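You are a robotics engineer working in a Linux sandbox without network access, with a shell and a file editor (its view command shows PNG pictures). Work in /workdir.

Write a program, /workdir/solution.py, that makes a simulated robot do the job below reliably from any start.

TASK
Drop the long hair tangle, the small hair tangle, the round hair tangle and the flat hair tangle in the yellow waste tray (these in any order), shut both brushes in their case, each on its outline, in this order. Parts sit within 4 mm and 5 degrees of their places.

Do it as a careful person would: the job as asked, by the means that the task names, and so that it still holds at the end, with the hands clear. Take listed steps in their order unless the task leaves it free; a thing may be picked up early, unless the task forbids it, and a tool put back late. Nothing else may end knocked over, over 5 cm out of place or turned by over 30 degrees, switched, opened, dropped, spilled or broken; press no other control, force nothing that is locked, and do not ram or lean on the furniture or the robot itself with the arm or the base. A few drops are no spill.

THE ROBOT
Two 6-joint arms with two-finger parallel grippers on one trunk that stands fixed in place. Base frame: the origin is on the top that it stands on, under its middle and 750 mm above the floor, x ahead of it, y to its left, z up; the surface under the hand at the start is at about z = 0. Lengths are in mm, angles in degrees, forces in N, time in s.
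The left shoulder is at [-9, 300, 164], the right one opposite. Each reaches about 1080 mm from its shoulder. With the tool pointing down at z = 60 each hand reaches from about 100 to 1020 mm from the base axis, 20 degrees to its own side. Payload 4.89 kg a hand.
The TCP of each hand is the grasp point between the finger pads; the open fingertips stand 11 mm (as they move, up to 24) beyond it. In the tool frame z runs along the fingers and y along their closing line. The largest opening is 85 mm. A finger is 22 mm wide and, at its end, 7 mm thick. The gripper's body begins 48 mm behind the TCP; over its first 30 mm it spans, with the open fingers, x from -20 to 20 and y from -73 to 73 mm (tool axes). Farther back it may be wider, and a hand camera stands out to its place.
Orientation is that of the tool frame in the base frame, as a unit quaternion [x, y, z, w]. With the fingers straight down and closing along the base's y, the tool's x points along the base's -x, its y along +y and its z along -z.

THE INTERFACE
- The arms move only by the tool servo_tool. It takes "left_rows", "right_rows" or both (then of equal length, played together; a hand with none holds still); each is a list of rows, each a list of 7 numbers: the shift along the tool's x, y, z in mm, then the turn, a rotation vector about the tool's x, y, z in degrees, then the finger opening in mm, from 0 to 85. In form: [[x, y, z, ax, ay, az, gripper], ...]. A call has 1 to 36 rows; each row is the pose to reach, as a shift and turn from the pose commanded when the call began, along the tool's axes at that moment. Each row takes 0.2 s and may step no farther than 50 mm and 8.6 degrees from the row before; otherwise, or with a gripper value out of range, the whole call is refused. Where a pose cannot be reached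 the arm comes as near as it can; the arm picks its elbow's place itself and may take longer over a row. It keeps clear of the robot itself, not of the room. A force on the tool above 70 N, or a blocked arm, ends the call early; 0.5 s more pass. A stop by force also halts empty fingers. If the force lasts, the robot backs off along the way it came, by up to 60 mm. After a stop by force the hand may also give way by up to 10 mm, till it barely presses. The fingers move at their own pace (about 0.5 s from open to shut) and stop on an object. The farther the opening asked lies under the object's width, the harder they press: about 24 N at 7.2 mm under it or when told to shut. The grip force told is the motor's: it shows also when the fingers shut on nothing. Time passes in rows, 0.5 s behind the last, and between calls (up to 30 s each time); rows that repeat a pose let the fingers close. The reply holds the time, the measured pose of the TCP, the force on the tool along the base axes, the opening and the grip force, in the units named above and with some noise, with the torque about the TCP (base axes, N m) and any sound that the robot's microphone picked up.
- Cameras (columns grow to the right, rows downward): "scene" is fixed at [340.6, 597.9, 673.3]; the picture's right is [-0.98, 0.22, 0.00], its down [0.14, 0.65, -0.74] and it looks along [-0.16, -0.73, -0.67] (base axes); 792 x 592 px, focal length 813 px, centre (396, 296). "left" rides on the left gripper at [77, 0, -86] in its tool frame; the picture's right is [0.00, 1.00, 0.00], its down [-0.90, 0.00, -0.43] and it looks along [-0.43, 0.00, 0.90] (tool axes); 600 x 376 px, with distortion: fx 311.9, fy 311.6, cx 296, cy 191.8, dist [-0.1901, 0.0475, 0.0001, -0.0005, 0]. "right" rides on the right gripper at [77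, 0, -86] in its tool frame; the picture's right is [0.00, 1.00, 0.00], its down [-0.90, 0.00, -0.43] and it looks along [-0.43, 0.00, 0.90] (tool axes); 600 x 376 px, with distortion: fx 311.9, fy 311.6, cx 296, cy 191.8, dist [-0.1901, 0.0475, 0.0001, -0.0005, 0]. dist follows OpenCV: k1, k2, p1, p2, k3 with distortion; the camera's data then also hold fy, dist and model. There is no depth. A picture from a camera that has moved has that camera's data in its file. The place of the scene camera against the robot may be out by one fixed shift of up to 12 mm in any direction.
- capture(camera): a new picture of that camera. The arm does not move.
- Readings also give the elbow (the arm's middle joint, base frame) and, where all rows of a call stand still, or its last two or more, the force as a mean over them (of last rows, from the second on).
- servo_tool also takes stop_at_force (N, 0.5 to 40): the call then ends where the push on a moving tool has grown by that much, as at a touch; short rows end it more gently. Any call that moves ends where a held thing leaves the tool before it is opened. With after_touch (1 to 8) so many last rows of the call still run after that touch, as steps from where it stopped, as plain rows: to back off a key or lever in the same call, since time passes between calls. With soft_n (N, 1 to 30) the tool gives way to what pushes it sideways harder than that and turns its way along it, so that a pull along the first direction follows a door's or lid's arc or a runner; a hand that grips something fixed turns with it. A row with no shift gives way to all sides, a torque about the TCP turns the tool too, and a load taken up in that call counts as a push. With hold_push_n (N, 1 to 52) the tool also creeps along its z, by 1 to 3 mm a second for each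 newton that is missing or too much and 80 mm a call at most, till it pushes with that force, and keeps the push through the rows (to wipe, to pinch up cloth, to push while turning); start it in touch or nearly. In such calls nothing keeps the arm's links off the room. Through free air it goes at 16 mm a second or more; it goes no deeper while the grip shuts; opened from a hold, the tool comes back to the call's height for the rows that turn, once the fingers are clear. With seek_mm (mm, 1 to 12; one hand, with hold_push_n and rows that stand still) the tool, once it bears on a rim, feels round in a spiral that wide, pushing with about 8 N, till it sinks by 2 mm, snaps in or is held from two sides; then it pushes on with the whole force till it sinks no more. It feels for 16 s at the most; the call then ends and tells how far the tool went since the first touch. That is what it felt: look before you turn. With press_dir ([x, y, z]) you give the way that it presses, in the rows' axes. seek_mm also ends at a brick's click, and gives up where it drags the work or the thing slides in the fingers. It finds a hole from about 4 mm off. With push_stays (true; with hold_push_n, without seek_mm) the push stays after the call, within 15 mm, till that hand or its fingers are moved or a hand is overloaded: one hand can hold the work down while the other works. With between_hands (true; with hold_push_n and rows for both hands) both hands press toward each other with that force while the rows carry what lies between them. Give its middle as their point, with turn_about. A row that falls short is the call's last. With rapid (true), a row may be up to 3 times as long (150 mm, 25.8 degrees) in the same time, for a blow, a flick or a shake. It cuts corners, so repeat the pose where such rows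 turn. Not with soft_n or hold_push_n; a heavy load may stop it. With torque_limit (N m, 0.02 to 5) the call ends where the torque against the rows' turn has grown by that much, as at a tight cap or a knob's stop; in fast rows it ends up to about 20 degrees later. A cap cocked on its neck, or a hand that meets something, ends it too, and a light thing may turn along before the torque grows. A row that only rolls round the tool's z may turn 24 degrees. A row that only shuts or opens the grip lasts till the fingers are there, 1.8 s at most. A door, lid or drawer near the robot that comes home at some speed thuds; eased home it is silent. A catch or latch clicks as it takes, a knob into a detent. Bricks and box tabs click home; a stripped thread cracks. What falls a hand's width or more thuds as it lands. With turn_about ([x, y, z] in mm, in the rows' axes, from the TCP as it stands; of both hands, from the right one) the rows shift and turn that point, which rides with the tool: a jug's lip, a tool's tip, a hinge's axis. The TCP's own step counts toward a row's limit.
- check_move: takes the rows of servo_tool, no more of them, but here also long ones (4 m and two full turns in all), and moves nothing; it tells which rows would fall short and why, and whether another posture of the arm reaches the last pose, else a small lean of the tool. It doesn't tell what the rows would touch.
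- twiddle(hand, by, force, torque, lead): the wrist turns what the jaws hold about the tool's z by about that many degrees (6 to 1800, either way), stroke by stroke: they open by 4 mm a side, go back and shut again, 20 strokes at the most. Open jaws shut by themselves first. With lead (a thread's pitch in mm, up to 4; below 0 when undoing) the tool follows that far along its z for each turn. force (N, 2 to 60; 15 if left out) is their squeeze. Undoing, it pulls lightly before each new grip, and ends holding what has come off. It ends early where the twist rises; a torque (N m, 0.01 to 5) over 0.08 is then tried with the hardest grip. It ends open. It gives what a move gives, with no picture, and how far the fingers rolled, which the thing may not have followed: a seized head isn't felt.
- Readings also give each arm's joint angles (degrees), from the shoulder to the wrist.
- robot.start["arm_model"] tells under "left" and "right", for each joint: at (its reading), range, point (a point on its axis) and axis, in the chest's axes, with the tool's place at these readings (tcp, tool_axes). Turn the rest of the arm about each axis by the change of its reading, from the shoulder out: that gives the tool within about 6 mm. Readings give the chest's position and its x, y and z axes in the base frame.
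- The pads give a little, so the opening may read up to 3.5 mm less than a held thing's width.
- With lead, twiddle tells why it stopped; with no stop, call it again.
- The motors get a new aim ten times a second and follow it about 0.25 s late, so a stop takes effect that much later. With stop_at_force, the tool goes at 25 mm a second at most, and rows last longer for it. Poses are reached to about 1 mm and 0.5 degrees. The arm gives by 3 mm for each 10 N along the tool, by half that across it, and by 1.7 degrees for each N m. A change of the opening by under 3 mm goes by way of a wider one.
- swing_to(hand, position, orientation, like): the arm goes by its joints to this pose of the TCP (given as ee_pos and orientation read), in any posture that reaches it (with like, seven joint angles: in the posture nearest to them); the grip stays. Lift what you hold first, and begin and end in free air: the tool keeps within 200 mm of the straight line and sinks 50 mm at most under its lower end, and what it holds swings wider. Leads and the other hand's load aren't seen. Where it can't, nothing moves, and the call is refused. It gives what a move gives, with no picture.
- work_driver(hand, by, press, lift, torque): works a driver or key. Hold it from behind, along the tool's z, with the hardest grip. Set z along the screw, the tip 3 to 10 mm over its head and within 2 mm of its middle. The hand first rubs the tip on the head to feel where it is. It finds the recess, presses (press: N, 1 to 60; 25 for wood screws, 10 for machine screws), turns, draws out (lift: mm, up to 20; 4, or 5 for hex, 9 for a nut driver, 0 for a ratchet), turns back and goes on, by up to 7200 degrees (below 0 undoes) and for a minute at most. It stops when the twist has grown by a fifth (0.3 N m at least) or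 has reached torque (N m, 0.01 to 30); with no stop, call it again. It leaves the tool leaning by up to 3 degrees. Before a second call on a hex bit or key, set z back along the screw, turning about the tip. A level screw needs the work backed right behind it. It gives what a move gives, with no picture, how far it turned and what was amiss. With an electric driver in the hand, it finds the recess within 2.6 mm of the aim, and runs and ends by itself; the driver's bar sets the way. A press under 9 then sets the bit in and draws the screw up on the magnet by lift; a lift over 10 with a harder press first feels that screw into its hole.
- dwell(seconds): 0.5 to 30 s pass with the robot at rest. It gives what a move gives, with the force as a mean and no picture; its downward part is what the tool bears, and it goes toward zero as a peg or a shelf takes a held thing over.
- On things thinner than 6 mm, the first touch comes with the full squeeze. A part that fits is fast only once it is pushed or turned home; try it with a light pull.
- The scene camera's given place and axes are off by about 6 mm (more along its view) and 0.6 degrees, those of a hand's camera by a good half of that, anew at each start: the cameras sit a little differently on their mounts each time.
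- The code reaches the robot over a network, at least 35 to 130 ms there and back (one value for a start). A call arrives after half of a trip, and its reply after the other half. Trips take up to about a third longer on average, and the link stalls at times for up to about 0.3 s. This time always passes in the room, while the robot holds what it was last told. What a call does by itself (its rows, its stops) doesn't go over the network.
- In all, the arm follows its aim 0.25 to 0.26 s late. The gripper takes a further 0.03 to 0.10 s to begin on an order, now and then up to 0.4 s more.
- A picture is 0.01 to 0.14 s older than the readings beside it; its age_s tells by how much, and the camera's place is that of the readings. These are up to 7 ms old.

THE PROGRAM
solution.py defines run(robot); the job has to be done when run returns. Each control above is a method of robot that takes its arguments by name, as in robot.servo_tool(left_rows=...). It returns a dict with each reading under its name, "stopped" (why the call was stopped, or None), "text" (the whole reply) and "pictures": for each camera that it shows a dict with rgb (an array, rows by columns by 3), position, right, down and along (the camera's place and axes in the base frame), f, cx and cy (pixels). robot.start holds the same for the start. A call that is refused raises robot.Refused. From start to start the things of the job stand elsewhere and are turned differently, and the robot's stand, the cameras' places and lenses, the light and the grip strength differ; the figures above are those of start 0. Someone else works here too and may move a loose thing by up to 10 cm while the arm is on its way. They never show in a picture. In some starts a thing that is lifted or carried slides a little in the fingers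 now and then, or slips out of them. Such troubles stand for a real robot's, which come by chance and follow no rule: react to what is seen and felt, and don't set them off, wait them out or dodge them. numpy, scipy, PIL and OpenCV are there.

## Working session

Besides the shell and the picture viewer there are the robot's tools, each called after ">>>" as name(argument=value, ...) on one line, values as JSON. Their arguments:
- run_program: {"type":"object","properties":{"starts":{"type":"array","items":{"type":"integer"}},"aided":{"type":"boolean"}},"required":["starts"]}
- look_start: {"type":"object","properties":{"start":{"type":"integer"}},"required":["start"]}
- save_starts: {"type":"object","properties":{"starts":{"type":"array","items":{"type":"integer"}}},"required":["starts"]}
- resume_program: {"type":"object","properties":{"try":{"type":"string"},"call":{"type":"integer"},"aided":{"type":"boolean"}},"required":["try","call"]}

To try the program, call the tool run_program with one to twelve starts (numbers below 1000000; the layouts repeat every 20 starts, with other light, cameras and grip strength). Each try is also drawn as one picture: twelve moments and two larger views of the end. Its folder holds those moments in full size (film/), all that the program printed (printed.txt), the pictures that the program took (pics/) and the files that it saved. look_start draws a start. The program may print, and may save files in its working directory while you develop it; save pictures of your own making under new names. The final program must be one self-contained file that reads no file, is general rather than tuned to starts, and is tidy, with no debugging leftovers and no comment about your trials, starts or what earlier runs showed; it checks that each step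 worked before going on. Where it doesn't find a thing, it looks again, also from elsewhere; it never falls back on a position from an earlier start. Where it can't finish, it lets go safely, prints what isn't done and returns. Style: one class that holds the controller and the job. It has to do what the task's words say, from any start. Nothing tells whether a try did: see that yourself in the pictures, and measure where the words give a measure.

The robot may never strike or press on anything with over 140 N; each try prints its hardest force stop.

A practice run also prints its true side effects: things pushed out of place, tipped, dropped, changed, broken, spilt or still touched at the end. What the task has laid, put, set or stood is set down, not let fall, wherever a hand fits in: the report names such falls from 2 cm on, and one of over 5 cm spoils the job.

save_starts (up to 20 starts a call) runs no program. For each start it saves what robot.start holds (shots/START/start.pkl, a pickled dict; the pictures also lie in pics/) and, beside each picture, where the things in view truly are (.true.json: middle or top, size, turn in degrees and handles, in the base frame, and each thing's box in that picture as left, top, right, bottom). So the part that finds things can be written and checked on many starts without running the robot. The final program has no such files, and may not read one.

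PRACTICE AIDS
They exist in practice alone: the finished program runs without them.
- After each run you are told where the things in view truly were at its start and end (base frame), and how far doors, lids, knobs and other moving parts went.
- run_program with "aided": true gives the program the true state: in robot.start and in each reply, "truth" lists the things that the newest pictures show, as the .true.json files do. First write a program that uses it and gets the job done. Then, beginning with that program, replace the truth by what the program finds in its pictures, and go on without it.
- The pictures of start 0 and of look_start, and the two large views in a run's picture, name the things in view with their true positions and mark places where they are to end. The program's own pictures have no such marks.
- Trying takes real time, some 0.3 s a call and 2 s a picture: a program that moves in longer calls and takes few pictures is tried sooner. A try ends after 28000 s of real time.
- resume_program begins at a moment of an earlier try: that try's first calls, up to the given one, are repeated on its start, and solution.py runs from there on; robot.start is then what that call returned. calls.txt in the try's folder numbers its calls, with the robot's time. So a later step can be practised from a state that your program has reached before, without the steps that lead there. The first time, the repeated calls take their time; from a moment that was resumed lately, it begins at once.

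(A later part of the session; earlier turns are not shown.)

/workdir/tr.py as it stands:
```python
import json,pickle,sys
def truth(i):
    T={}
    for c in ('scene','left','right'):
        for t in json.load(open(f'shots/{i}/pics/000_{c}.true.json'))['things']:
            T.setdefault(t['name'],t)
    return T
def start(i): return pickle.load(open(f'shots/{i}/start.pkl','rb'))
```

```bash
cd /workdir; cat src/60_job.py; cat dry.py
```

```text
    # ------------------------------------------------------------------ carrying a brush

    def neck_pose(self, spot, floor, flip, lean):
        """Tool pose with the fingertips around the neck of a brush that lies at spot."""
        R = self.attitude(spot[2] + flip, lean, spot[2])
        tips = self.place(spot, NECK, 0, floor + 1.8 + 11 * abs(np.sin(np.radians(lean))))
        return tips - self.tip(NECK_WIDTH) * R[:, 2], R

    def choose_grip(self, colour, goal, floor):
        """Hand, camera side and lean with which a brush can be both picked up and laid at goal, or None."""
        best, touch = (12.0, None), (colour, "counter", "case")
        for hand, flip, lean in itertools.product(HANDS, (0, 180), (0, 12, -12, 25, -25)):
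            ends = self.neck_pose(self.things[colour], self.floor[colour], flip, lean), self.neck_pose(goal, floor, flip, lean)
            p = np.array([p + rise * UP for p, _ in ends for rise in (0, 45, 90)])
            R = np.array([R for _, R in ends for _ in range(3)])
            room = self.room(hand, p, R, opening=36, touch=touch, other=self.parked(hand)).min()
            score = min(room, 22) + 20 - 0.2 * abs(lean) - 7 * (flip > 0) - (hand == "left")
            if room > 4 and score > best[0]:
                best = score, (hand, flip, lean)
        return best[1]

    def pick_up(self, colour, hand, flip, lean):
        """Grip a brush by its neck and lift it."""
        p, R = self.neck_pose(self.things[colour], self.floor[colour], flip, lean)
        self.travel(hand, p + 90 * UP, R, 60)
        self.confirm(colour, hand)
        p, R = self.neck_pose(self.things[colour], self.floor[colour], flip, lean)
        self.move(hand, p + 34 * UP, R, opening=34)
        if self.move(hand, p, step=5, stop_at_force=6):
            raise Trouble(f"the fingers met something above the {colour} brush")
        if not 14 < self.grip(hand, 0) < 26:
            raise Trouble(f"missed the neck of the {colour} brush")
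        self.carried = colour
        self.load[hand] = np.array([[*(self.place(self.things[colour], a, 0, self.floor[colour] + z) - p) @ R, r]
                                    for a, z, r in ((-95, 12, 16), (-55, 12, 16), (35, 18, 21), (65, 18, 21), (93, 18, 21))])
        self.note('gripped',hand)
        if self.rise(hand, 48, step=8):
            raise Trouble(f"the {colour} brush slipped while it was lifted")
        self.note('lifted',hand)

    def carry(self, colour, stow, goal=None):
        """Take a brush to its outline in the case, or to a goal on the counter, and set it down."""
        floor = CASE_FLOOR if stow else 0.0
        grip = self.choose_grip(colour, self.outline_spot(colour) if stow else goal, floor)
        if grip is None:
            raise Trouble(f"no hand can carry the {colour} brush there")
        hand, flip, lean = grip
        print('grip',grip)
        self.pick_up(colour, *grip)
        p, R = self.neck_pose(self.outline_spot(colour) if stow else goal, floor, flip, lean)
        self.travel(hand, p + 46 * UP, R, step=28)
        if stow:
            self.confirm("case", hand)
            goal = self.outline_spot(colour)
        self.note('over',hand)
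        p, R = self.neck_pose(goal, floor, flip, lean)
        self.move(hand, p + 27 * UP, R, step=6)
        self.move(hand, p - 3 * UP, step=3, stop_at_force=3)
        print('landed at',self.pose(hand)[0]-p)
        self.note('landed',hand)
        self.grip(hand, NECK_WIDTH + 11)
        self.carried, self.load[hand] = None, None
        self.things[colour], self.floor[colour] = np.array(goal), floor
        self.rise(hand, 70)

    # ------------------------------------------------------------------ plucking

    def pinch_pose(self, point, yaw):
        """Tool pose with the shut fingertips at a point."""
        return point + self.tip(0) * UP, self.attitude(yaw)

    def hold_pose(self, spot, along, lean, toward):
        """Tool pose in which the lower edge of the shut fingertips bears on the handle of a brush at spot."""
        R = self.attitude(toward + 180, lean, toward)
        return self.place(spot, along, 0, HANDLE_TOP) - self.tip(0) * R[..., 2] + 11 * R[..., 0], R

    def plan_pluck(self, colour, spot, along, need=10.0):
        """How the left hand holds a brush down and how the right one is turned to pinch at along, or None."""
        touch = (colour, "counter")
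        holds = np.array(list(itertools.product((-80, -64, -48), (18, 30, 42), range(-180, 180, 15))), float)
        p, R = self.hold_pose(spot, *holds.T)
        room = np.minimum(self.room("left", p, R, opening=0, touch=touch, other=False),
                          self.room("left", p + 60 * UP, R, opening=0, other=False))
        fits = room > need
        if not fits.any():
            return None
        holds, room = holds[fits], room[fits]
        left = [self.body("left", self.joints("left", p[fits] + rise * UP, R[fits])[0], 0) for rise in (0, 60)]
        awkward = 0.12 * holds[:, 1] + 6 * np.abs(np.cos(np.radians(holds[:, 2] - spot[2]))) + 0.08 * np.abs(holds[:, 0] + 64)
        best = (-np.inf, None)
        for turn in (0, 180, 18, -18, 162, -162):
            p, R = self.pinch_pose(self.place(spot, along, 0, BRISTLE_TOP), spot[2] + turn)
            own = min(self.room("right", p + rise * UP, R, opening=50, touch=touch, other=False) for rise in (0, 75))
            low, high = (self.body("right", self.joints("right", p + rise * UP, R)[0], 50) for rise in (0, 75))
            apart = np.min([self.gap(*left[0], *low), self.gap(*left[0], *high), self.gap(*left[1], *high)], axis=0)
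            score = np.minimum(np.minimum(apart, own), 32) + np.minimum(room, 16) - awkward - 4 * (turn % 180 != 0)
            score[np.minimum(apart, own) < need] = -np.inf
            if score.max() > best[0]:
                best = score.max(), (holds[score.argmax()], turn)
        return best[1]

    def free_spots(self, colour):
        """Places on the counter where a brush would lie clear of everything, the nearest first."""
        here, others = self.things[colour], [box for name, box in self.obstacles() if name not in (colour, "counter")]
        spots = []
        for x, y, yaw in itertools.product(np.arange(self.wall - 330, self.wall - 90, 25), np.arange(-650, self.busy, 25),
                                           (0, 25, -25, -50, -80, 50)):
            points = self.place((x, y, yaw), np.linspace(-100, 100, 7))
            if points[:, 0].max() < self.wall - 90 and min(self.box_gap(points, box).min() for box in others) > 48:
                spots.append((np.hypot(x - here[0], y - here[1]) + abs(self.wrap(yaw - here[2])), (x, y, yaw)))
        return [np.array(spot, float) for _, spot in sorted(spots)]

    def make_reachable(self, colour, hair):
        """Lay a brush where both hands can work on it."""
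        here = self.things[colour]
        for spot in self.free_spots(colour):
            self.things[colour] = spot
            workable = all(self.plan_pluck(colour, spot, along, need=15) for along in hair)
            self.things[colour] = here
            if workable and self.choose_grip(colour, spot, 0.0):
                print('shift',colour,here,spot)
                return self.carry(colour, False, spot)
        raise Trouble(f"found no place where both hands reach the {colour} brush")

    def hold_down(self, colour, hold):
        """Press the handle of a brush onto the counter with the left hand."""
        p, R = self.hold_pose(self.things[colour], *hold)
        self.travel("left", p + 60 * UP, R, 0, make_way=False)
        self.confirm(colour, "left")
        p, R = self.hold_pose(self.things[colour], *hold)
        self.move("left", p + 5 * UP, R, step=12)
        self.play("left", [(p + 5 * UP, R)] * 8, hold_push_n=12, press_dir=[float(v) for v in -UP @ R], push_stays=True)
        print('hold dz',self.pose('left')[0]-p)
        if abs(self.pose("left")[0][2] - p[2]) > 4:
            raise Trouble(f"the left hand did not come to rest on the handle of the {colour} brush")

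    def pinch(self, point, yaw, opening):
        """Pinch the hair at a point with the right hand and draw it up."""
        p, R = self.pinch_pose(point, yaw)
        self.move("right", p + 14 * UP, R, opening=opening)
        self.move("right", p, step=5, stop_at_force=8)
        self.grip("right", 0); self.st('right','pinched')
        stopped = self.rise("right", 30, step=4) or self.rise("right", 45)
        self.call('dwell',seconds=1.5); self.st('right','drawn')
        if stopped:
            raise Trouble("the hair slipped from the fingers")

    def pluck(self, colour, along):
        """Pull one tangle off a brush."""
        hold, turn = self.plan_pluck(colour, self.things[colour], along)
        print('pluck',colour,along,hold,turn)
        spot = self.things[colour]
        p, R = self.pinch_pose(self.place(spot, along, 0, BRISTLE_TOP), spot[2] + turn)
        self.travel("right", p + 75 * UP, R, 50)
        self.hold_down(colour, hold)
        self.note('hover','right')
        spot = self.things[colour]
        self.pinch(self.place(spot, along, 0, BRISTLE_TOP - 0.5), spot[2] + turn, 50)
        self.note('drawn','right')
        self.rise("left", 50)
        self.park("left")

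    def discard(self):
        """Let go of the pinched tangle low in the tray, on a bare part of its floor."""
        for rise in (110, 0):
            tray, options = self.things["tray"], []
            corner = [(22, 34), (-22, -34), (-22, 34), (22, -34)][self.binned % 4]
            point = self.place(tray, *corner, 20)
            for turn, lean, toward in itertools.product((0, 180, 90, -90), (0, 15, 30), range(0, 360, 45)):
                R = self.attitude(tray[2] + turn, lean, toward)
                p = point - self.tip(0) * R[:, 2]
                room = min(self.room("right", p + z * UP, R, opening=26, touch=("tray", "counter")) for z in (0, 110))
                effort = np.abs(self.joints("right", p, R)[0] - self.angles("right")).max()
                options.append((min(room, 12) - 0.2 * lean - effort, room, p, R))
            _, room, p, R = max(options, key=lambda option: option[0])
            print('tray room',room)
            if room < 0:
                raise Trouble("the right hand cannot reach into the tray")
            if rise:
                self.travel("right", p + rise * UP, R, step=28)
                self.confirm("tray", "right")
        self.move("right", p + 45 * UP, R)
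        self.move("right", p, step=8, stop_at_force=8)
        self.grip("right", 26)
        self.rise("right", 110, step=20)
        self.binned += 1
        self.note('binned','right')

    def clean(self, colour):
        for _ in range(6):
            view = self.inspect(colour)
            hair = self.hair_on(colour, view)
            if not hair:
                return
            if not all(self.plan_pluck(colour, self.things[colour], along) for along in hair):
                self.make_reachable(colour, hair)
                continue
            self.pluck(colour, hair[-1])
            self.discard()

    # ------------------------------------------------------------------ the lid

    def tab_pose(self, angle, lean, flip, corner, back=0.0):
        """Tool pose that has the lid's tab in one corner of the fingertips, so that they clear the lid's wall.

        The fingers lean to point toward the latch side; corner is 1 for the one on the latch side, else -1.
        """
        case, a = self.things["case"], np.radians(angle)
        reach = TAB_REACH + back
        tab = self.place(case, HINGE + reach * np.cos(a) - TAB_RISE * np.sin(a), 0, HINGE_Z + reach * np.sin(a) + TAB_RISE * np.cos(a))
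        R = self.attitude(case[2] + 180, lean, case[2])
        p = tab - (self.tip(TAB_WIDTH) - 4.2) * R[..., 2] - corner * 7.0 * R[..., 0]
        return p, R * ([-1, -1, 1] if flip else [1, 1, 1])

    def swing(self, angles, leans, flip, corner, count=12):
        k = np.linspace(0, 1, count)
        return self.tab_pose(angles[0] + (angles[1] - angles[0]) * k, leans[0] + (leans[1] - leans[0]) * k, flip, corner)

    def plan_swing(self, hand, flip, angles, corner, first, last):
        """Leans at both ends of a swing of the lid: those with room that let the tab turn least in the fingers."""
        best = (-np.inf, None)
        for leans in itertools.product(first, last):
            p, R = self.swing(angles, leans, flip, corner)
            q = self.joints(hand, p, R)[0]
            room = self.room(hand, p, R, opening=56, touch=("case", "counter"), other=self.parked(hand)).min()
            score = min(room, 16) + 0.2 * (leans[0] - leans[1])
            if room > 5 and np.abs(np.diff(q, axis=0)).max() < 0.6 and score > best[0]:
                best = score, leans
        return best

    def plan_lid(self):
        """Hand, camera side and leans for raising the lid and for lowering it."""
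        plans = []
        for hand, flip in itertools.product(HANDS, (False, True)):
            up = self.plan_swing(hand, flip, (LID_OPEN, LID_UPRIGHT), 1, (36, 24, 12, 0, -12, -24), (-40, -28, -14))
            down = self.plan_swing(hand, flip, (LID_UPRIGHT, 0), -1, (34, 20, 6), (-36, -24, -12, -4))
            plans.append((up[0] + down[0], hand, flip, up[1], down[1]))
        best = max(plans, key=lambda plan: plan[0])
        if not np.isfinite(best[0]):
            raise Trouble("no hand can follow the lid")
        return best[1:]

    def pinch_tab(self, hand):
        width = self.grip(hand, TAB_WIDTH - 3); self.st(hand,'tab')
        if width < TAB_WIDTH - 1.8:
            raise Trouble("missed the tab of the lid")

    def shut_lid(self):
        hand, flip, up, down = self.plan_lid(); print('lid',hand,flip,up,down)
        self.park(HANDS[hand == "left"])
        p, R = self.tab_pose(LID_OPEN, up[0], flip, 1)
        self.travel(hand, p + 50 * UP, R, 58)
        self.note('tabhover',hand)
        self.move(hand, p + 14 * UP, R)
        self.move(hand, p, step=4, stop_at_force=5)
        self.pinch_tab(hand)
        print(self.play(hand, zip(*self.swing((LID_OPEN, LID_UPRIGHT), up, flip, 1, 32))))
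        self.grip(hand, 56)
        self.note('upright',hand)
        self.move(hand, *self.tab_pose(LID_UPRIGHT, up[1], flip, 1, 10))
        self.move(hand, *self.tab_pose(LID_UPRIGHT, down[0], flip, -1, 10))
        self.note('upright2',hand)
        self.move(hand, *self.tab_pose(LID_UPRIGHT, down[0], flip, -1), step=4)
        self.pinch_tab(hand)
        print(self.play(hand, zip(*self.swing((LID_UPRIGHT, 0), down, flip, -1, 32))), self.now.get('heard'))
        self.grip(hand, 56)
        self.lid = 0
        self.move(hand, self.aim[hand][0] - 60 * self.aim[hand][1][:, 2])
        self.note('shut',hand)

    def run(self):
        self.survey()
        for hand in HANDS:
            self.calibrate(hand)
        for colour in BRUSHES:
            self.clean(colour)
        self.inspect("tray")
        for colour in BRUSHES:
            self.inspect(colour)
            self.carry(colour, True)
            self.inspect(colour)
        self.inspect("case")
        self.shut_lid()
        self.inspect("case")
        for hand in HANDS:
            self.park(hand)

"""kinematic dry run with a fake robot"""
import sys,time,numpy as np,importlib,io,contextlib,copy
from scipy.spatial.transform import Rotation as Rot
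from tr import *
import solution as S
class Fake:
    def __init__(s,i):
        s.start=start(i); s.T=truth(i)
        if 'yellow waste tray' not in s.T: s.T['yellow waste tray']=dict(name='yellow waste tray',centre={7:[325,-610,18],12:[440,-700,18]}[i],yaw=-80)
        s.start['truth']=list(s.T.values()); s.now=dict(s.start); s.t=0; s.n=0
        s.P={h:(np.array(s.start[h+'_ee_pos']),Rot.from_quat(s.start[h+'_orientation']).as_matrix()) for h in S.HANDS}
    def capture(s,camera): return {**s.now,'truth':list(s.T.values()),'pictures':s.start['pictures']}
    def dwell(s,seconds): return s.now
    def servo_tool(s,**k):
        h='left' if 'left_rows' in k else 'right'; rows=np.array(k[h+'_rows']); s.n+=1; s.t+=len(rows)*.2+.6
        prev=np.zeros(7)
        for r in rows:
            assert np.linalg.norm(r[:3]-prev[:3])<50,('step',r,prev); assert np.degrees((Rot.from_rotvec(prev[3:6],degrees=True).inv()*Rot.from_rotvec(r[3:6],degrees=True)).magnitude())<8.6; prev=r
        p,R=s.P[h]; p=p+R@r[:3]; R=R@Rot.from_rotvec(r[3:6],degrees=True).as_matrix()
        if 'hold_push_n' in k: p=p-[0,0,5]
        s.P[h]=(p,R); w=r[6]; f=sys._getframe(); names=[]
        while f: names.append(f.f_code.co_name); f=f.f_back
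        j=s.job
        if 'pick_up' in names and w==0 or j.carried and w==0: w=19
        if 'pinch_tab' in names: w=44
        if 'pinch' in names and 'grip' in names:
            n=min((n for n in s.T if 'tangle' in n),key=lambda n:np.linalg.norm(np.array(s.T[n]['centre'])-p)); s.T[n]={**s.T[n],'centre':[0,-2000,0]}
        if j.carried and 'carry' in names and 'grip' in names and w>20:
            f=sys._getframe()
            while f.f_code.co_name!='carry': f=f.f_back
            g=f.f_locals['goal']; n=j.NAMES[j.carried]; o=j.things[j.carried]
            for m,t in s.T.items():
                if 'tangle' in m:
                    d=np.array(t['centre'])-j.place(o); a=d@j.heading(o[2])
                    if 10<a<115 and abs(d@j.heading(o[2]+90))<15: s.T[m]={**t,'centre':list(j.place(g,a,0,32))}
            s.T[n]={**s.T[n],'centre':[g[0],g[1],14],'yaw':g[2]}
        s.now={**s.now,h+'_ee_pos':list(p),h+'_orientation':list(Rot.from_matrix(R).as_quat()),h+'_grip_width':w,'stopped':None,'clock':s.t}; s.now.pop('truth',None)
        return s.now
S.pickle.dump=lambda *a:None
for i in map(int,sys.argv[1:]):
    r=Fake(i); b=S.BrushJob(r); r.job=b; t0=time.time(); o=io.StringIO()
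    try:
        with contextlib.redirect_stdout(o): b.run()
        res='ok'
    except S.Trouble as e:
        import traceback; res=str(e)+str([f.name+str(f.lineno) for f in traceback.extract_tb(e.__traceback__)][1:])
    print(i,res,'calls',r.n,'t',round(r.t),'cpu',round(time.time()-t0),[l[:60] for l in o.getvalue().split('\n') if l.startswith(('shift','lid','grip'))])
```

>>> run_program(starts=[0,1,2], aided=true)

```text
start 0: the program ran to its end; ended at 236 s after 118 calls; force stops 0; side effects: hair pink long is still touched; picture: runs/010_start0/film.png
truly, at the start (base frame, mm): long hair tangle middle [348.0, -227.0, 32.0]; waste tray top [451.0, -403.0, 4.0], turned -88.0 degrees; small hair tangle middle [391.0, -229.0, 32.0]; round hair tangle middle [328.0, -111.0, 32.0]; flat hair tangle middle [288.0, -110.0, 32.0]; brush case middle [257.0, 91.0, 12.0], turned 173.0 degrees; mint hairbrush middle [248.0, -104.0, 14.0], turned -5.0 degrees; pink hairbrush middle [304.0, -234.0, 14.0], turned 4.0 degrees; yellow waste tray middle [451.0, -403.0, 18.0], turned -88.0 degrees; brush case lid middle [420.0, 72.0, 15.0], turned to 176.0 degrees (shut 0.0, open 176.0)
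truly, at the end (base frame, mm): long hair tangle middle [418.0, -426.0, 134.0]; waste tray top [461.0, -442.0, 4.0], turned -76.0 degrees; small hair tangle middle [484.0, -400.0, 8.0]; round hair tangle middle [498.0, -456.0, 9.0]; flat hair tangle middle [425.0, -429.0, 8.0]; brush case middle [257.0, 91.0, 12.0], turned 173.0 degrees; mint hairbrush middle [251.0, -122.0, 14.0], turned -16.0 degrees; pink hairbrush middle [396.0, -389.0, 48.0], turned -72.0 degrees; yellow waste tray middle [461.0, -442.0, 18.0], turned -76.0 degrees
truly, parts that move: brush case lid turns from 0 (shut) to 176 (open) degrees: 176 at the start, 176 to 176 on the way, 176 at the end
pluck mint 80.30566604657325 [-64.  18. -90.] 180
hold dz [ 0.05646068 -0.17095032  0.16566797]
   pinched z 52.1 F [-0.24, -0.02, 1.94] w 1.5 gf 23.8 t 75.6 
   drawn z 126.4 F [-0.16, 0.28, -0.48] w 1.5 gf 24.1 t 81.6 
tray room 13.166666666666742
tray room 13.166666666666742
pluck mint 41.072491767215425 [ -80.   30. -105.] 180
hold dz [ 0.18657159 -0.24382646 -0.21140461]
   pinched z 52.8 F [-0.12, -0.34, 0.98] w 0.6 gf 23.9 t 120.6 
   drawn z 126.7 F [-0.07, 0.1, -0.23] w 0.0 gf 24.0 t 126.6 
tray room 13.1666666666668
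tray room 13.1666666666668
pluck pink 87.13685474132532 [-64.  30. -90.] 0
hold dz [-1.35590078 -0.80930624  0.38859539]
   pinched z 52.6 F [-0.1, -0.74, 2.28] w 0.3 gf 24.6 t 170.6 
   drawn z 127.3 F [0.05, 0.21, -0.34] w 0.3 gf 24.2 t 176.6 
tray room 13.166666666666686
tray room 13.166666666666686
pluck pink 44.70123619433073 [-80.  30. -90.] 180
hold dz [ 0.6214455   0.99243136 -0.41140461]
   pinched z 53.1 F [-0.02, 0.31, 0.33] w 1.6 gf 21.0 t 218.1 
   drawn z 126.1 F [0.06, 0.15, -0.64] w 1.6 gf 20.5 t 224.1 
tray room 13.166666666666686
MOVED tray [ 451. -403.  -88.] [ 461. -442.  -76.]
TROUBLE moved
^^^^^^^^
  File "solution.py", line 677, in clean
    self.discard()
    ~~~~~~~~~~~~^^
  File "solution.py", line 659, in discard
    self.confirm("tray", "right")
    ~~~~~~~~~~~~^^^^^^^^^^^^^^^^^
  File "solution.py", line 477, in confirm
    if np.hypot(*(old-self.things[name])[:2])>15: print('MOVED',name,old,self.things[name]); raise Trouble('moved')
                                                                                             ^^^^^^^^^^^^^^^^^^^^^^
<run_path>.Trouble: moved

start 1: the program ran to its end; ended at 278 s after 138 calls; force stops 0; side effects: hair pink long is still touched; picture: runs/010_start1/film.png
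truly, at the start (base frame, mm): long hair tangle middle [353.0, -530.0, 32.0]; waste tray top [473.0, -690.0, 4.0], turned -112.0 degrees; small hair tangle middle [390.0, -551.0, 32.0]; round hair tangle middle [508.0, -387.0, 32.0]; flat hair tangle middle [468.0, -389.0, 32.0]; brush case middle [458.0, -193.0, 12.0], turned -48.0 degrees; mint hairbrush middle [428.0, -386.0, 14.0], turned -1.0 degrees; pink hairbrush middle [310.0, -516.0, 14.0], turned -23.0 degrees; brush case lid middle [350.0, -71.0, 15.0], turned to 176.0 degrees (shut 0.0, open 176.0); old toothbrush middle [260.0, 115.0, 8.0], turned -10.0 degrees; brush-cleaning rake middle [251.0, 180.0, 7.0], turned 10.0 degrees; yellow waste tray middle [473.0, -690.0, 18.0], turned -112.0 degrees
truly, at the end (base frame, mm): long hair tangle middle [430.0, -698.0, 136.0]; waste tray top [468.0, -726.0, 4.0], turned -98.0 degrees; small hair tangle middle [522.0, -712.0, 8.0]; round hair tangle middle [501.0, -756.0, 9.0]; flat hair tangle middle [440.0, -700.0, 8.0]; brush case middle [458.0, -193.0, 12.0], turned -48.0 degrees; mint hairbrush middle [423.0, -425.0, 14.0], turned -25.0 degrees; pink hairbrush middle [443.0, -651.0, 48.0], turned -90.0 degrees; yellow waste tray middle [468.0, -726.0, 18.0], turned -98.0 degrees; spray bottle trigger middle [403.0, 595.0, 225.0], turned to -0.0 degrees (shut 0.0, open 20.0); plastic cup middle [405.0, 350.0, 50.0], turned -90.0 degrees; lilac hairbrush middle [306.0, 260.0, 14.0], turned 3.0 degrees; sponge middle [250.0, 350.0, 16.0]; hair dryer middle [467.0, 462.0, 35.0], turned -90.0 degrees; spray bottle middle [440.0, 595.0, 135.0], turned 0.0 degrees
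truly, parts that move: brush case lid turns from 0 (shut) to 176 (open) degrees: 176 at the start, 176 to 176 on the way, 176 at the end; spray bottle trigger turns from 0 (shut) to 20 (open) degrees: -0 at the start, -0 to -0 on the way, -0 at the end; hair dryer switch slides from 0 (shut) to 24 (open) mm: -0 at the start, -0 to -0 on the way, -0 at the end
pluck mint 80.00526801894858 [-80.  30. -90.] 0
hold dz [ 0.08781561  0.83008693 -0.41140461]
   pinched z 53.0 F [0.29, -1.15, 1.82] w 1.6 gf 25.5 t 66.8 
   drawn z 128.1 F [-0.04, 0.07, -0.31] w 1.6 gf 25.8 t 72.8 
tray room 13.166666666666742
tray room 13.166666666666742
pluck mint 40.656827306392685 [ -80.   30. -105.] -162
hold dz [ 1.29025887 -0.70229893 -0.31140461]
   pinched z 52.9 F [-0.06, -0.08, 0.36] w 0.3 gf 26.2 t 120.3 
   drawn z 127.5 F [-0.11, 0.03, -0.11] w 0.3 gf 25.4 t 126.3 
tray room 13.166666666666742
tray room 13.166666666666742
pluck pink 87.3159777733198 [ -48.   42. -120.] 180
hold dz [-0.09112471 -0.96741056  0.05271648]
   pinched z 52.8 F [-0.19, -0.83, 1.58] w 2.1 gf 3.6 t 177.5 
   drawn z 127.1 F [-0.07, -0.01, -0.17] w 1.5 gf 3.6 t 183.4 
tray room 13.166666666666686
tray room 13.166666666666686
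shift pink [ 370. -559.  -22.] [ 365. -550.    0.]
grip ('right', 0, 12)
   gripped inhand [-15.2   0.5  16.6] yaw -22.0 tilt 2 w 20.8
   lifted inhand [-15.   -0.1  17. ] yaw -22.0 tilt 2 w 20.1
   over inhand [-15.    0.2  16.9] yaw 0.0 tilt 3 w 20.1
landed at [0.66215902 0.2        0.66784866]
   landed inhand [-14.1   0.8  16.5] yaw 0.0 tilt 3 w 20.1
pluck pink 45.0 [ -80.   42. -120.] 180
hold dz [-0.07535768 -1.01231639 -0.34728352]
   pinched z 52.8 F [-0.09, -0.16, 2.04] w 1.3 gf 25.8 t 260.3 
   drawn z 127.9 F [0.19, 0.13, -0.52] w 1.3 gf 26.0 t 266.3 
tray room 13.166666666666742
MOVED tray [ 473. -690. -112.] [ 468. -726.  -98.]
TROUBLE moved
^^^^^^^^
  File "solution.py", line 677, in clean
    self.discard()
    ~~~~~~~~~~~~^^
  File "solution.py", line 659, in discard
    self.confirm("tray", "right")
    ~~~~~~~~~~~~^^^^^^^^^^^^^^^^^
  File "solution.py", line 477, in confirm
    if np.hypot(*(old-self.things[name])[:2])>15: print('MOVED',name,old,self.things[name]); raise Trouble('moved')
                                                                                             ^^^^^^^^^^^^^^^^^^^^^^
<run_path>.Trouble: moved

start 2: the program ran to its end; ended at 247 s after 119 calls; force stops 0; side effects: waste tray is still touched; hair pink long is still touched; picture: runs/010_start2/film.png
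truly, at the start (base frame, mm): long hair tangle middle [444.0, -281.0, 32.0]; waste tray top [287.0, -428.0, 4.0], turned -70.0 degrees; small hair tangle middle [485.0, -292.0, 32.0]; round hair tangle middle [255.0, -124.0, 32.0]; flat hair tangle middle [215.0, -119.0, 32.0]; brush case middle [299.0, 71.0, 12.0], turned -74.0 degrees; mint hairbrush middle [176.0, -110.0, 14.0], turned -11.0 degrees; pink hairbrush middle [399.0, -279.0, 14.0], turned -8.0 degrees; yellow waste tray middle [287.0, -428.0, 18.0], turned -70.0 degrees; brush case lid middle [255.0, 228.0, 15.0], turned to 176.0 degrees (shut 0.0, open 176.0)
truly, at the end (base frame, mm): long hair tangle middle [265.0, -463.0, 134.0]; waste tray top [251.0, -448.0, 4.0], turned -73.0 degrees; small hair tangle middle [253.0, -414.0, 8.0]; round hair tangle middle [285.0, -465.0, 9.0]; flat hair tangle middle [208.0, -440.0, 8.0]; brush case middle [299.0, 71.0, 12.0], turned -74.0 degrees; mint hairbrush middle [175.0, -132.0, 14.0], turned -24.0 degrees; pink hairbrush middle [362.0, -375.0, 14.0], turned -76.0 degrees; yellow waste tray middle [251.0, -448.0, 18.0], turned -73.0 degrees; brush case lid middle [255.0, 228.0, 15.0], turned to 176.0 degrees (shut 0.0, open 176.0)
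truly, parts that move: brush case lid turns from 0 (shut) to 176 (open) degrees: 176 at the start, 176 to 176 on the way, 176 at the end
pluck mint 80.21987342763708 [ -64.   18. -105.] 180
hold dz [-0.77170503  0.58937246  0.26566797]
   pinched z 53.6 F [-0.05, 0.0, 0.61] w 1.0 gf 39.5 t 74.4 
   drawn z 127.3 F [-0.09, 0.06, -0.26] w 0.8 gf 40.3 t 80.5 
tray room 13.1666666666668
tray room 13.1666666666668
pluck mint 40.20889605049803 [-80.  18. -90.] 180
hold dz [ 0.68363661 -0.23191423 -0.33433203]
   pinched z 52.8 F [-0.13, -0.47, 0.54] w 0.3 gf 23.1 t 123.7 
   drawn z 127.9 F [0.02, -0.02, -0.14] w 0.3 gf 23.6 t 129.8 
tray room 9.203499820674743
tray room 9.203499820674743
pluck pink 86.97230422425591 [ -80.   30. -105.] 0
hold dz [-0.49291859 -0.12668607 -0.31140461]
   pinched z 52.6 F [0.05, -0.15, 1.5] w 0.0 gf 39.6 t 179.6 
   drawn z 126.5 F [-0.01, -0.09, -0.29] w 0.0 gf 39.7 t 185.7 
tray room 13.166666666666686
tray room 13.166666666666686
pluck pink 44.6861220117442 [ -80.   30. -120.] 180
hold dz [-0.70633834  0.62505772 -0.21140461]
   pinched z 52.4 F [0.47, 0.63, 1.56] w 0.7 gf 40.3 t 229.5 
   drawn z 126.7 F [0.13, -0.09, -0.56] w 0.7 gf 39.8 t 235.6 
tray room 8.64027096345339
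MOVED tray [ 287. -428.  -70.] [ 251. -448.  -73.]
TROUBLE moved
^^^^^^^^
  File "solution.py", line 677, in clean
    self.discard()
    ~~~~~~~~~~~~^^
  File "solution.py", line 659, in discard
    self.confirm("tray", "right")
    ~~~~~~~~~~~~^^^^^^^^^^^^^^^^^
  File "solution.py", line 477, in confirm
    if np.hypot(*(old-self.things[name])[:2])>15: print('MOVED',name,old,self.things[name]); raise Trouble('moved')
                                                                                             ^^^^^^^^^^^^^^^^^^^^^^
<run_path>.Trouble: moved
```

View /workdir/runs/010_start0/film.png

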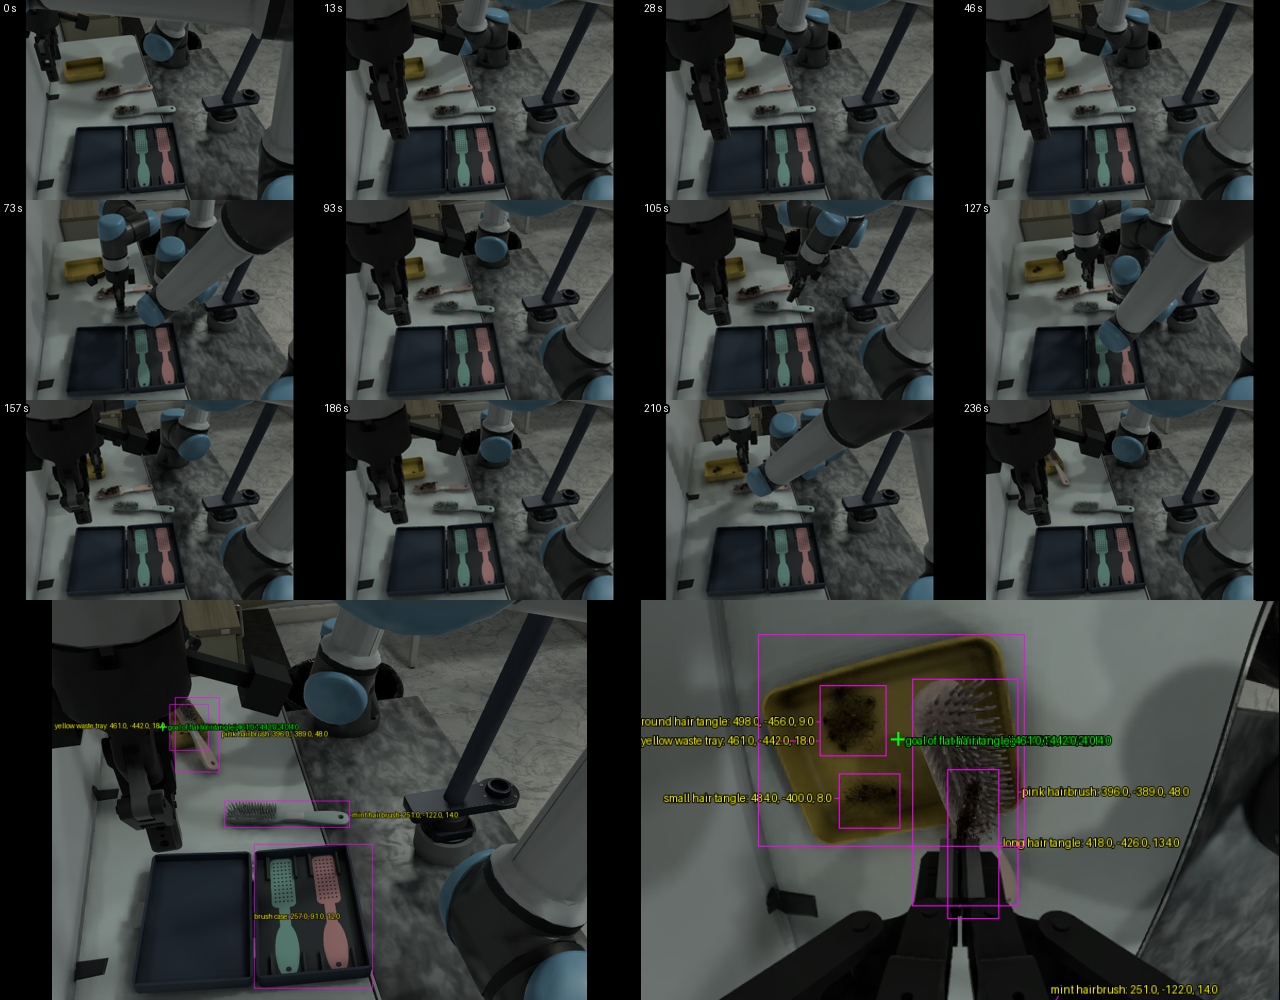

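```bash
cd /workdir; ls runs/010_start0 runs/010_start0/pics | head -80; python3 -c "
import pickle
for s in (0,1,2):
  m=pickle.load(open(f'runs/010_start{s}/meta.pkl','rb'))
  for k,x in enumerate(m):
    T=x['T']
    print(k,x['tag'],x['view']['camera'],x['clock'],{n[:5]:(T[n]['centre'],T[n].get('yaw')) for n in x['fresh'] if 'tangle' in n or n in('mint hairbrush','pink hairbrush')})
  break
"; cat mont.py
```

```text
runs/010_start0:
calls.txt
film
film.png
meta.pkl
pics
printed.txt
solution.py

runs/010_start0/pics:
000_left.json
000_left.png
000_right.json
000_right.png
000_scene.json
000_scene.png
002_left.json
002_left.png
006_right.json
006_right.png
008_right.json
008_right.png
011_scene.json
011_scene.png
013_left.json
013_left.png
016_left.json
016_left.png
018_left.json
018_left.png
023_right.json
023_right.png
025_right.json
025_right.png
028_right.json
028_right.png
032_right.json
032_right.png
038_left.json
038_left.png
041_right.json
041_right.png
050_right.json
050_right.png
056_right.json
056_right.png
062_right.json
062_right.png
065_right.json
065_right.png
069_left.json
069_left.png
072_right.json
072_right.png
081_right.json
081_right.png
086_right.json
086_right.png
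092_right.json
092_right.png
094_right.json
094_right.png
096_right.json
096_right.png
100_left.json
100_left.png
104_right.json
104_right.png
112_right.json
112_right.png
117_right.json
117_right.png
122_right.json
122_right.png
125_right.json
125_right.png
130_left.json
130_left.png
133_right.json
133_right.png
0 survey left 1.9 {'long ': ([348.0, -227.0, 32.0], None), 'small': ([391.0, -229.0, 32.0], None), 'round': ([328.0, -111.0, 32.0], None), 'flat ': ([288.0, -110.0, 32.0], None), 'mint ': ([248.0, -104.0, 14.0], -5.0), 'pink ': ([304.0, -234.0, 14.0], 4.0)}
1 survey right 6.5 {'long ': ([348.0, -227.0, 32.0], None), 'small': ([391.0, -229.0, 32.0], None), 'round': ([328.0, -111.0, 32.0], None), 'flat ': ([288.0, -110.0, 32.0], None), 'mint ': ([248.0, -104.0, 14.0], -5.0), 'pink ': ([304.0, -234.0, 14.0], 4.0)}
2 survey right 9.6 {'long ': ([348.0, -227.0, 32.0], None), 'small': ([391.0, -229.0, 32.0], None), 'round': ([328.0, -111.0, 32.0], None), 'flat ': ([288.0, -110.0, 32.0], None), 'mint ': ([248.0, -104.0, 14.0], -5.0), 'pink ': ([304.0, -234.0, 14.0], 4.0)}
3 survey scene 12.9 {'long ': ([348.0, -227.0, 32.0], None), 'small': ([391.0, -229.0, 32.0], None), 'round': ([328.0, -111.0, 32.0], None), 'flat ': ([288.0, -110.0, 32.0], None), 'mint ': ([248.0, -104.0, 14.0], -5.0), 'pink ': ([304.0, -234.0, 14.0], 4.0)}
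4 calib left 16.8 {'long ': ([348.0, -227.0, 32.0], None), 'small': ([391.0, -229.0, 32.0], None), 'round': ([328.0, -111.0, 32.0], None), 'flat ': ([288.0, -110.0, 32.0], None), 'mint ': ([248.0, -104.0, 14.0], -5.0), 'pink ': ([304.0, -234.0, 14.0], 4.0)}
5 calib left 20.1 {'long ': ([348.0, -227.0, 32.0], None), 'small': ([391.0, -229.0, 32.0], None), 'round': ([328.0, -111.0, 32.0], None), 'flat ': ([288.0, -110.0, 32.0], None), 'mint ': ([248.0, -104.0, 14.0], -5.0), 'pink ': ([304.0, -234.0, 14.0], 4.0)}
6 calib left 23.8 {'long ': ([348.0, -227.0, 32.0], None), 'small': ([391.0, -229.0, 32.0], None), 'round': ([328.0, -111.0, 32.0], None), 'flat ': ([288.0, -110.0, 32.0], None), 'mint ': ([248.0, -104.0, 14.0], -5.0), 'pink ': ([304.0, -234.0, 14.0], 4.0)}
7 calib right 33.1 {'long ': ([348.0, -227.0, 32.0], None), 'small': ([391.0, -229.0, 32.0], None), 'round': ([328.0, -111.0, 32.0], None), 'flat ': ([288.0, -110.0, 32.0], None), 'mint ': ([248.0, -104.0, 14.0], -5.0), 'pink ': ([304.0, -234.0, 14.0], 4.0)}
8 calib right 36.4 {'long ': ([348.0, -227.0, 32.0], None), 'small': ([391.0, -229.0, 32.0], None), 'round': ([328.0, -111.0, 32.0], None), 'flat ': ([288.0, -110.0, 32.0], None), 'mint ': ([248.0, -104.0, 14.0], -5.0), 'pink ': ([304.0, -234.0, 14.0], 4.0)}
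9 calib right 39.9 {'long ': ([348.0, -227.0, 32.0], None), 'small': ([391.0, -229.0, 32.0], None), 'round': ([328.0, -111.0, 32.0], None), 'flat ': ([288.0, -110.0, 32.0], None), 'mint ': ([248.0, -104.0, 14.0], -5.0), 'pink ': ([304.0, -234.0, 14.0], 4.0)}
10 inspect mint right 50.2 {'long ': ([348.0, -227.0, 32.0], None), 'small': ([391.0, -229.0, 32.0], None), 'round': ([328.0, -111.0, 32.0], None), 'flat ': ([288.0, -110.0, 32.0], None), 'mint ': ([248.0, -104.0, 14.0], -5.0), 'pink ': ([304.0, -234.0, 14.0], 4.0)}
11 confirm mint left 66.8 {'long ': ([348.0, -227.0, 32.0], None), 'small': ([391.0, -229.0, 32.0], None), 'round': ([328.0, -111.0, 32.0], None), 'flat ': ([288.0, -110.0, 32.0], None), 'mint ': ([248.0, -104.0, 14.0], -5.0), 'pink ': ([304.0, -234.0, 14.0], 4.0)}
12 hover right 70.8 {'long ': ([348.0, -227.0, 32.0], None), 'small': ([391.0, -229.0, 32.0], None), 'round': ([328.0, -111.0, 32.0], None), 'flat ': ([288.0, -110.0, 32.0], None), 'mint ': ([248.0, -105.0, 14.0], -5.0), 'pink ': ([304.0, -234.0, 14.0], 4.0)}
13 drawn right 81.6 {'long ': ([348.0, -227.0, 32.0], None), 'small': ([391.0, -229.0, 32.0], None), 'round': ([328.0, -111.0, 109.0], None), 'flat ': ([288.0, -110.0, 32.0], None), 'mint ': ([248.0, -105.0, 14.0], -5.0), 'pink ': ([304.0, -234.0, 14.0], 4.0)}
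14 confirm tray right 92.9 {'long ': ([348.0, -227.0, 32.0], None), 'small': ([391.0, -229.0, 32.0], None), 'round': ([486.0, -425.0, 136.0], None), 'flat ': ([289.0, -135.0, 32.0], None), 'mint ': ([250.0, -122.0, 14.0], -16.0), 'pink ': ([304.0, -234.0, 14.0], 4.0)}
15 binned right 101.3 {'long ': ([348.0, -227.0, 32.0], None), 'small': ([391.0, -229.0, 32.0], None), 'round': ([484.0, -426.0, 9.0], None), 'flat ': ([289.0, -135.0, 32.0], None), 'mint ': ([250.0, -122.0, 14.0], -16.0), 'pink ': ([304.0, -234.0, 14.0], 4.0)}
16 inspect mint right 104.8 {'long ': ([348.0, -227.0, 32.0], None), 'small': ([391.0, -229.0, 32.0], None), 'round': ([484.0, -426.0, 9.0], None), 'flat ': ([289.0, -135.0, 32.0], None), 'mint ': ([250.0, -122.0, 14.0], -16.0), 'pink ': ([304.0, -234.0, 14.0], 4.0)}
17 confirm mint left 111.8 {'long ': ([348.0, -227.0, 32.0], None), 'small': ([391.0, -229.0, 32.0], None), 'round': ([484.0, -426.0, 9.0], None), 'flat ': ([289.0, -135.0, 32.0], None), 'mint ': ([250.0, -122.0, 14.0], -16.0), 'pink ': ([304.0, -234.0, 14.0], 4.0)}
18 hover right 115.8 {'long ': ([348.0, -227.0, 32.0], None), 'small': ([391.0, -229.0, 32.0], None), 'round': ([484.0, -426.0, 9.0], None), 'flat ': ([289.0, -135.0, 32.0], None), 'mint ': ([250.0, -122.0, 14.0], -16.0), 'pink ': ([304.0, -234.0, 14.0], 4.0)}
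19 drawn right 126.6 {'long ': ([348.0, -227.0, 32.0], None), 'small': ([391.0, -229.0, 32.0], None), 'round': ([484.0, -426.0, 9.0], None), 'flat ': ([290.0, -134.0, 104.0], None), 'mint ': ([251.0, -122.0, 14.0], -15.0), 'pink ': ([304.0, -234.0, 14.0], 4.0)}
20 confirm tray right 137.3 {'long ': ([348.0, -227.0, 32.0], None), 'small': ([391.0, -229.0, 32.0], None), 'round': ([484.0, -426.0, 9.0], None), 'flat ': ([416.0, -382.0, 132.0], None), 'mint ': ([251.0, -122.0, 14.0], -16.0), 'pink ': ([304.0, -234.0, 14.0], 4.0)}
21 binned right 145.6 {'long ': ([348.0, -227.0, 32.0], None), 'small': ([391.0, -229.0, 32.0], None), 'round': ([484.0, -426.0, 9.0], None), 'flat ': ([419.0, -384.0, 8.0], None), 'mint ': ([251.0, -122.0, 14.0], -16.0), 'pink ': ([304.0, -234.0, 14.0], 4.0)}
22 inspect mint right 149.1 {'long ': ([348.0, -227.0, 32.0], None), 'small': ([391.0, -229.0, 32.0], None), 'round': ([484.0, -426.0, 9.0], None), 'flat ': ([419.0, -384.0, 8.0], None), 'mint ': ([251.0, -122.0, 14.0], -16.0), 'pink ': ([304.0, -234.0, 14.0], 4.0)}
23 inspect pink right 152.4 {'long ': ([348.0, -227.0, 32.0], None), 'small': ([391.0, -229.0, 32.0], None), 'round': ([484.0, -426.0, 9.0], None), 'flat ': ([419.0, -384.0, 8.0], None), 'mint ': ([251.0, -122.0, 14.0], -16.0), 'pink ': ([304.0, -234.0, 14.0], 4.0)}
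24 confirm pink left 162.0 {'long ': ([348.0, -227.0, 32.0], None), 'small': ([391.0, -229.0, 32.0], None), 'round': ([484.0, -426.0, 9.0], None), 'flat ': ([419.0, -384.0, 8.0], None), 'mint ': ([251.0, -122.0, 14.0], -16.0), 'pink ': ([304.0, -234.0, 14.0], 4.0)}
25 hover right 166.0 {'long ': ([349.0, -229.0, 32.0], None), 'small': ([391.0, -231.0, 32.0], None), 'round': ([484.0, -426.0, 9.0], None), 'flat ': ([419.0, -384.0, 8.0], None), 'mint ': ([251.0, -122.0, 14.0], -16.0), 'pink ': ([304.0, -235.0, 14.0], 4.0)}
26 drawn right 176.6 {'long ': ([349.0, -227.0, 32.0], None), 'small': ([391.0, -228.0, 106.0], None), 'round': ([484.0, -426.0, 9.0], None), 'flat ': ([419.0, -384.0, 8.0], None), 'mint ': ([251.0, -122.0, 14.0], -16.0), 'pink ': ([304.0, -235.0, 14.0], 3.0)}
27 confirm tray right 186.3 {'long ': ([362.0, -258.0, 32.0], None), 'small': ([485.0, -381.0, 134.0], None), 'round': ([484.0, -426.0, 9.0], None), 'flat ': ([419.0, -384.0, 8.0], None), 'mint ': ([251.0, -122.0, 14.0], -16.0), 'pink ': ([317.0, -257.0, 14.0], -8.0)}
28 binned right 194.7 {'long ': ([362.0, -258.0, 32.0], None), 'small': ([482.0, -369.0, 8.0], None), 'round': ([484.0, -426.0, 9.0], None), 'flat ': ([419.0, -384.0, 8.0], None), 'mint ': ([251.0, -122.0, 14.0], -16.0), 'pink ': ([317.0, -257.0, 14.0], -8.0)}
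29 inspect pink right 197.0 {'long ': ([362.0, -258.0, 32.0], None), 'small': ([482.0, -369.0, 8.0], None), 'round': ([484.0, -426.0, 9.0], None), 'flat ': ([419.0, -384.0, 8.0], None), 'mint ': ([251.0, -122.0, 14.0], -16.0), 'pink ': ([317.0, -257.0, 14.0], -8.0)}
30 confirm pink left 209.5 {'long ': ([362.0, -258.0, 32.0], None), 'small': ([482.0, -369.0, 8.0], None), 'round': ([484.0, -426.0, 9.0], None), 'flat ': ([419.0, -384.0, 8.0], None), 'mint ': ([251.0, -122.0, 14.0], -16.0), 'pink ': ([317.0, -257.0, 14.0], -8.0)}
31 hover right 213.5 {'long ': ([362.0, -259.0, 32.0], None), 'small': ([482.0, -369.0, 8.0], None), 'round': ([484.0, -426.0, 9.0], None), 'flat ': ([419.0, -384.0, 8.0], None), 'mint ': ([251.0, -122.0, 14.0], -16.0), 'pink ': ([317.0, -257.0, 14.0], -8.0)}
32 drawn right 224.1 {'long ': ([360.0, -263.0, 106.0], None), 'small': ([482.0, -369.0, 8.0], None), 'round': ([484.0, -426.0, 9.0], None), 'flat ': ([419.0, -384.0, 8.0], None), 'mint ': ([251.0, -122.0, 14.0], -16.0), 'pink ': ([317.0, -258.0, 14.0], -8.0)}
33 confirm tray right 236.3 {'long ': ([418.0, -426.0, 134.0], None), 'small': ([484.0, -400.0, 8.0], None), 'round': ([498.0, -456.0, 9.0], None), 'flat ': ([425.0, -429.0, 8.0], None), 'mint ': ([251.0, -122.0, 14.0], -16.0), 'pink ': ([396.0, -389.0, 48.0], -72.0)}
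import sys,cv2,numpy as np,glob
def mont(ims,out,cols=2,scale=1.0,gamma=0.7,labels=None):
    ims=[cv2.resize(i,None,fx=scale,fy=scale,interpolation=cv2.INTER_CUBIC if scale>1 else cv2.INTER_AREA) for i in ims]
    H=max(i.shape[0] for i in ims); W=max(i.shape[1] for i in ims)
    rows=(len(ims)+cols-1)//cols; M=np.zeros((rows*H,cols*W,3),np.uint8)
    for k,i in enumerate(ims):
        i=(255*(i/255.)**gamma).astype(np.uint8).copy()
        cv2.putText(i,str(labels[k] if labels else k),(4,16),0,0.5,(0,255,255),1)
        M[k//cols*H:k//cols*H+i.shape[0],k%cols*W:k%cols*W+i.shape[1]]=i
    cv2.imwrite(out,M)
if __name__=='__main__':
    out,cols,scale=sys.argv[1],int(sys.argv[2]),float(sys.argv[3]); fs=sys.argv[4:]
    mont([cv2.imread(f) for f in fs],out,cols,scale,labels=[f.split('/')[-1][:-4] for f in fs])
```

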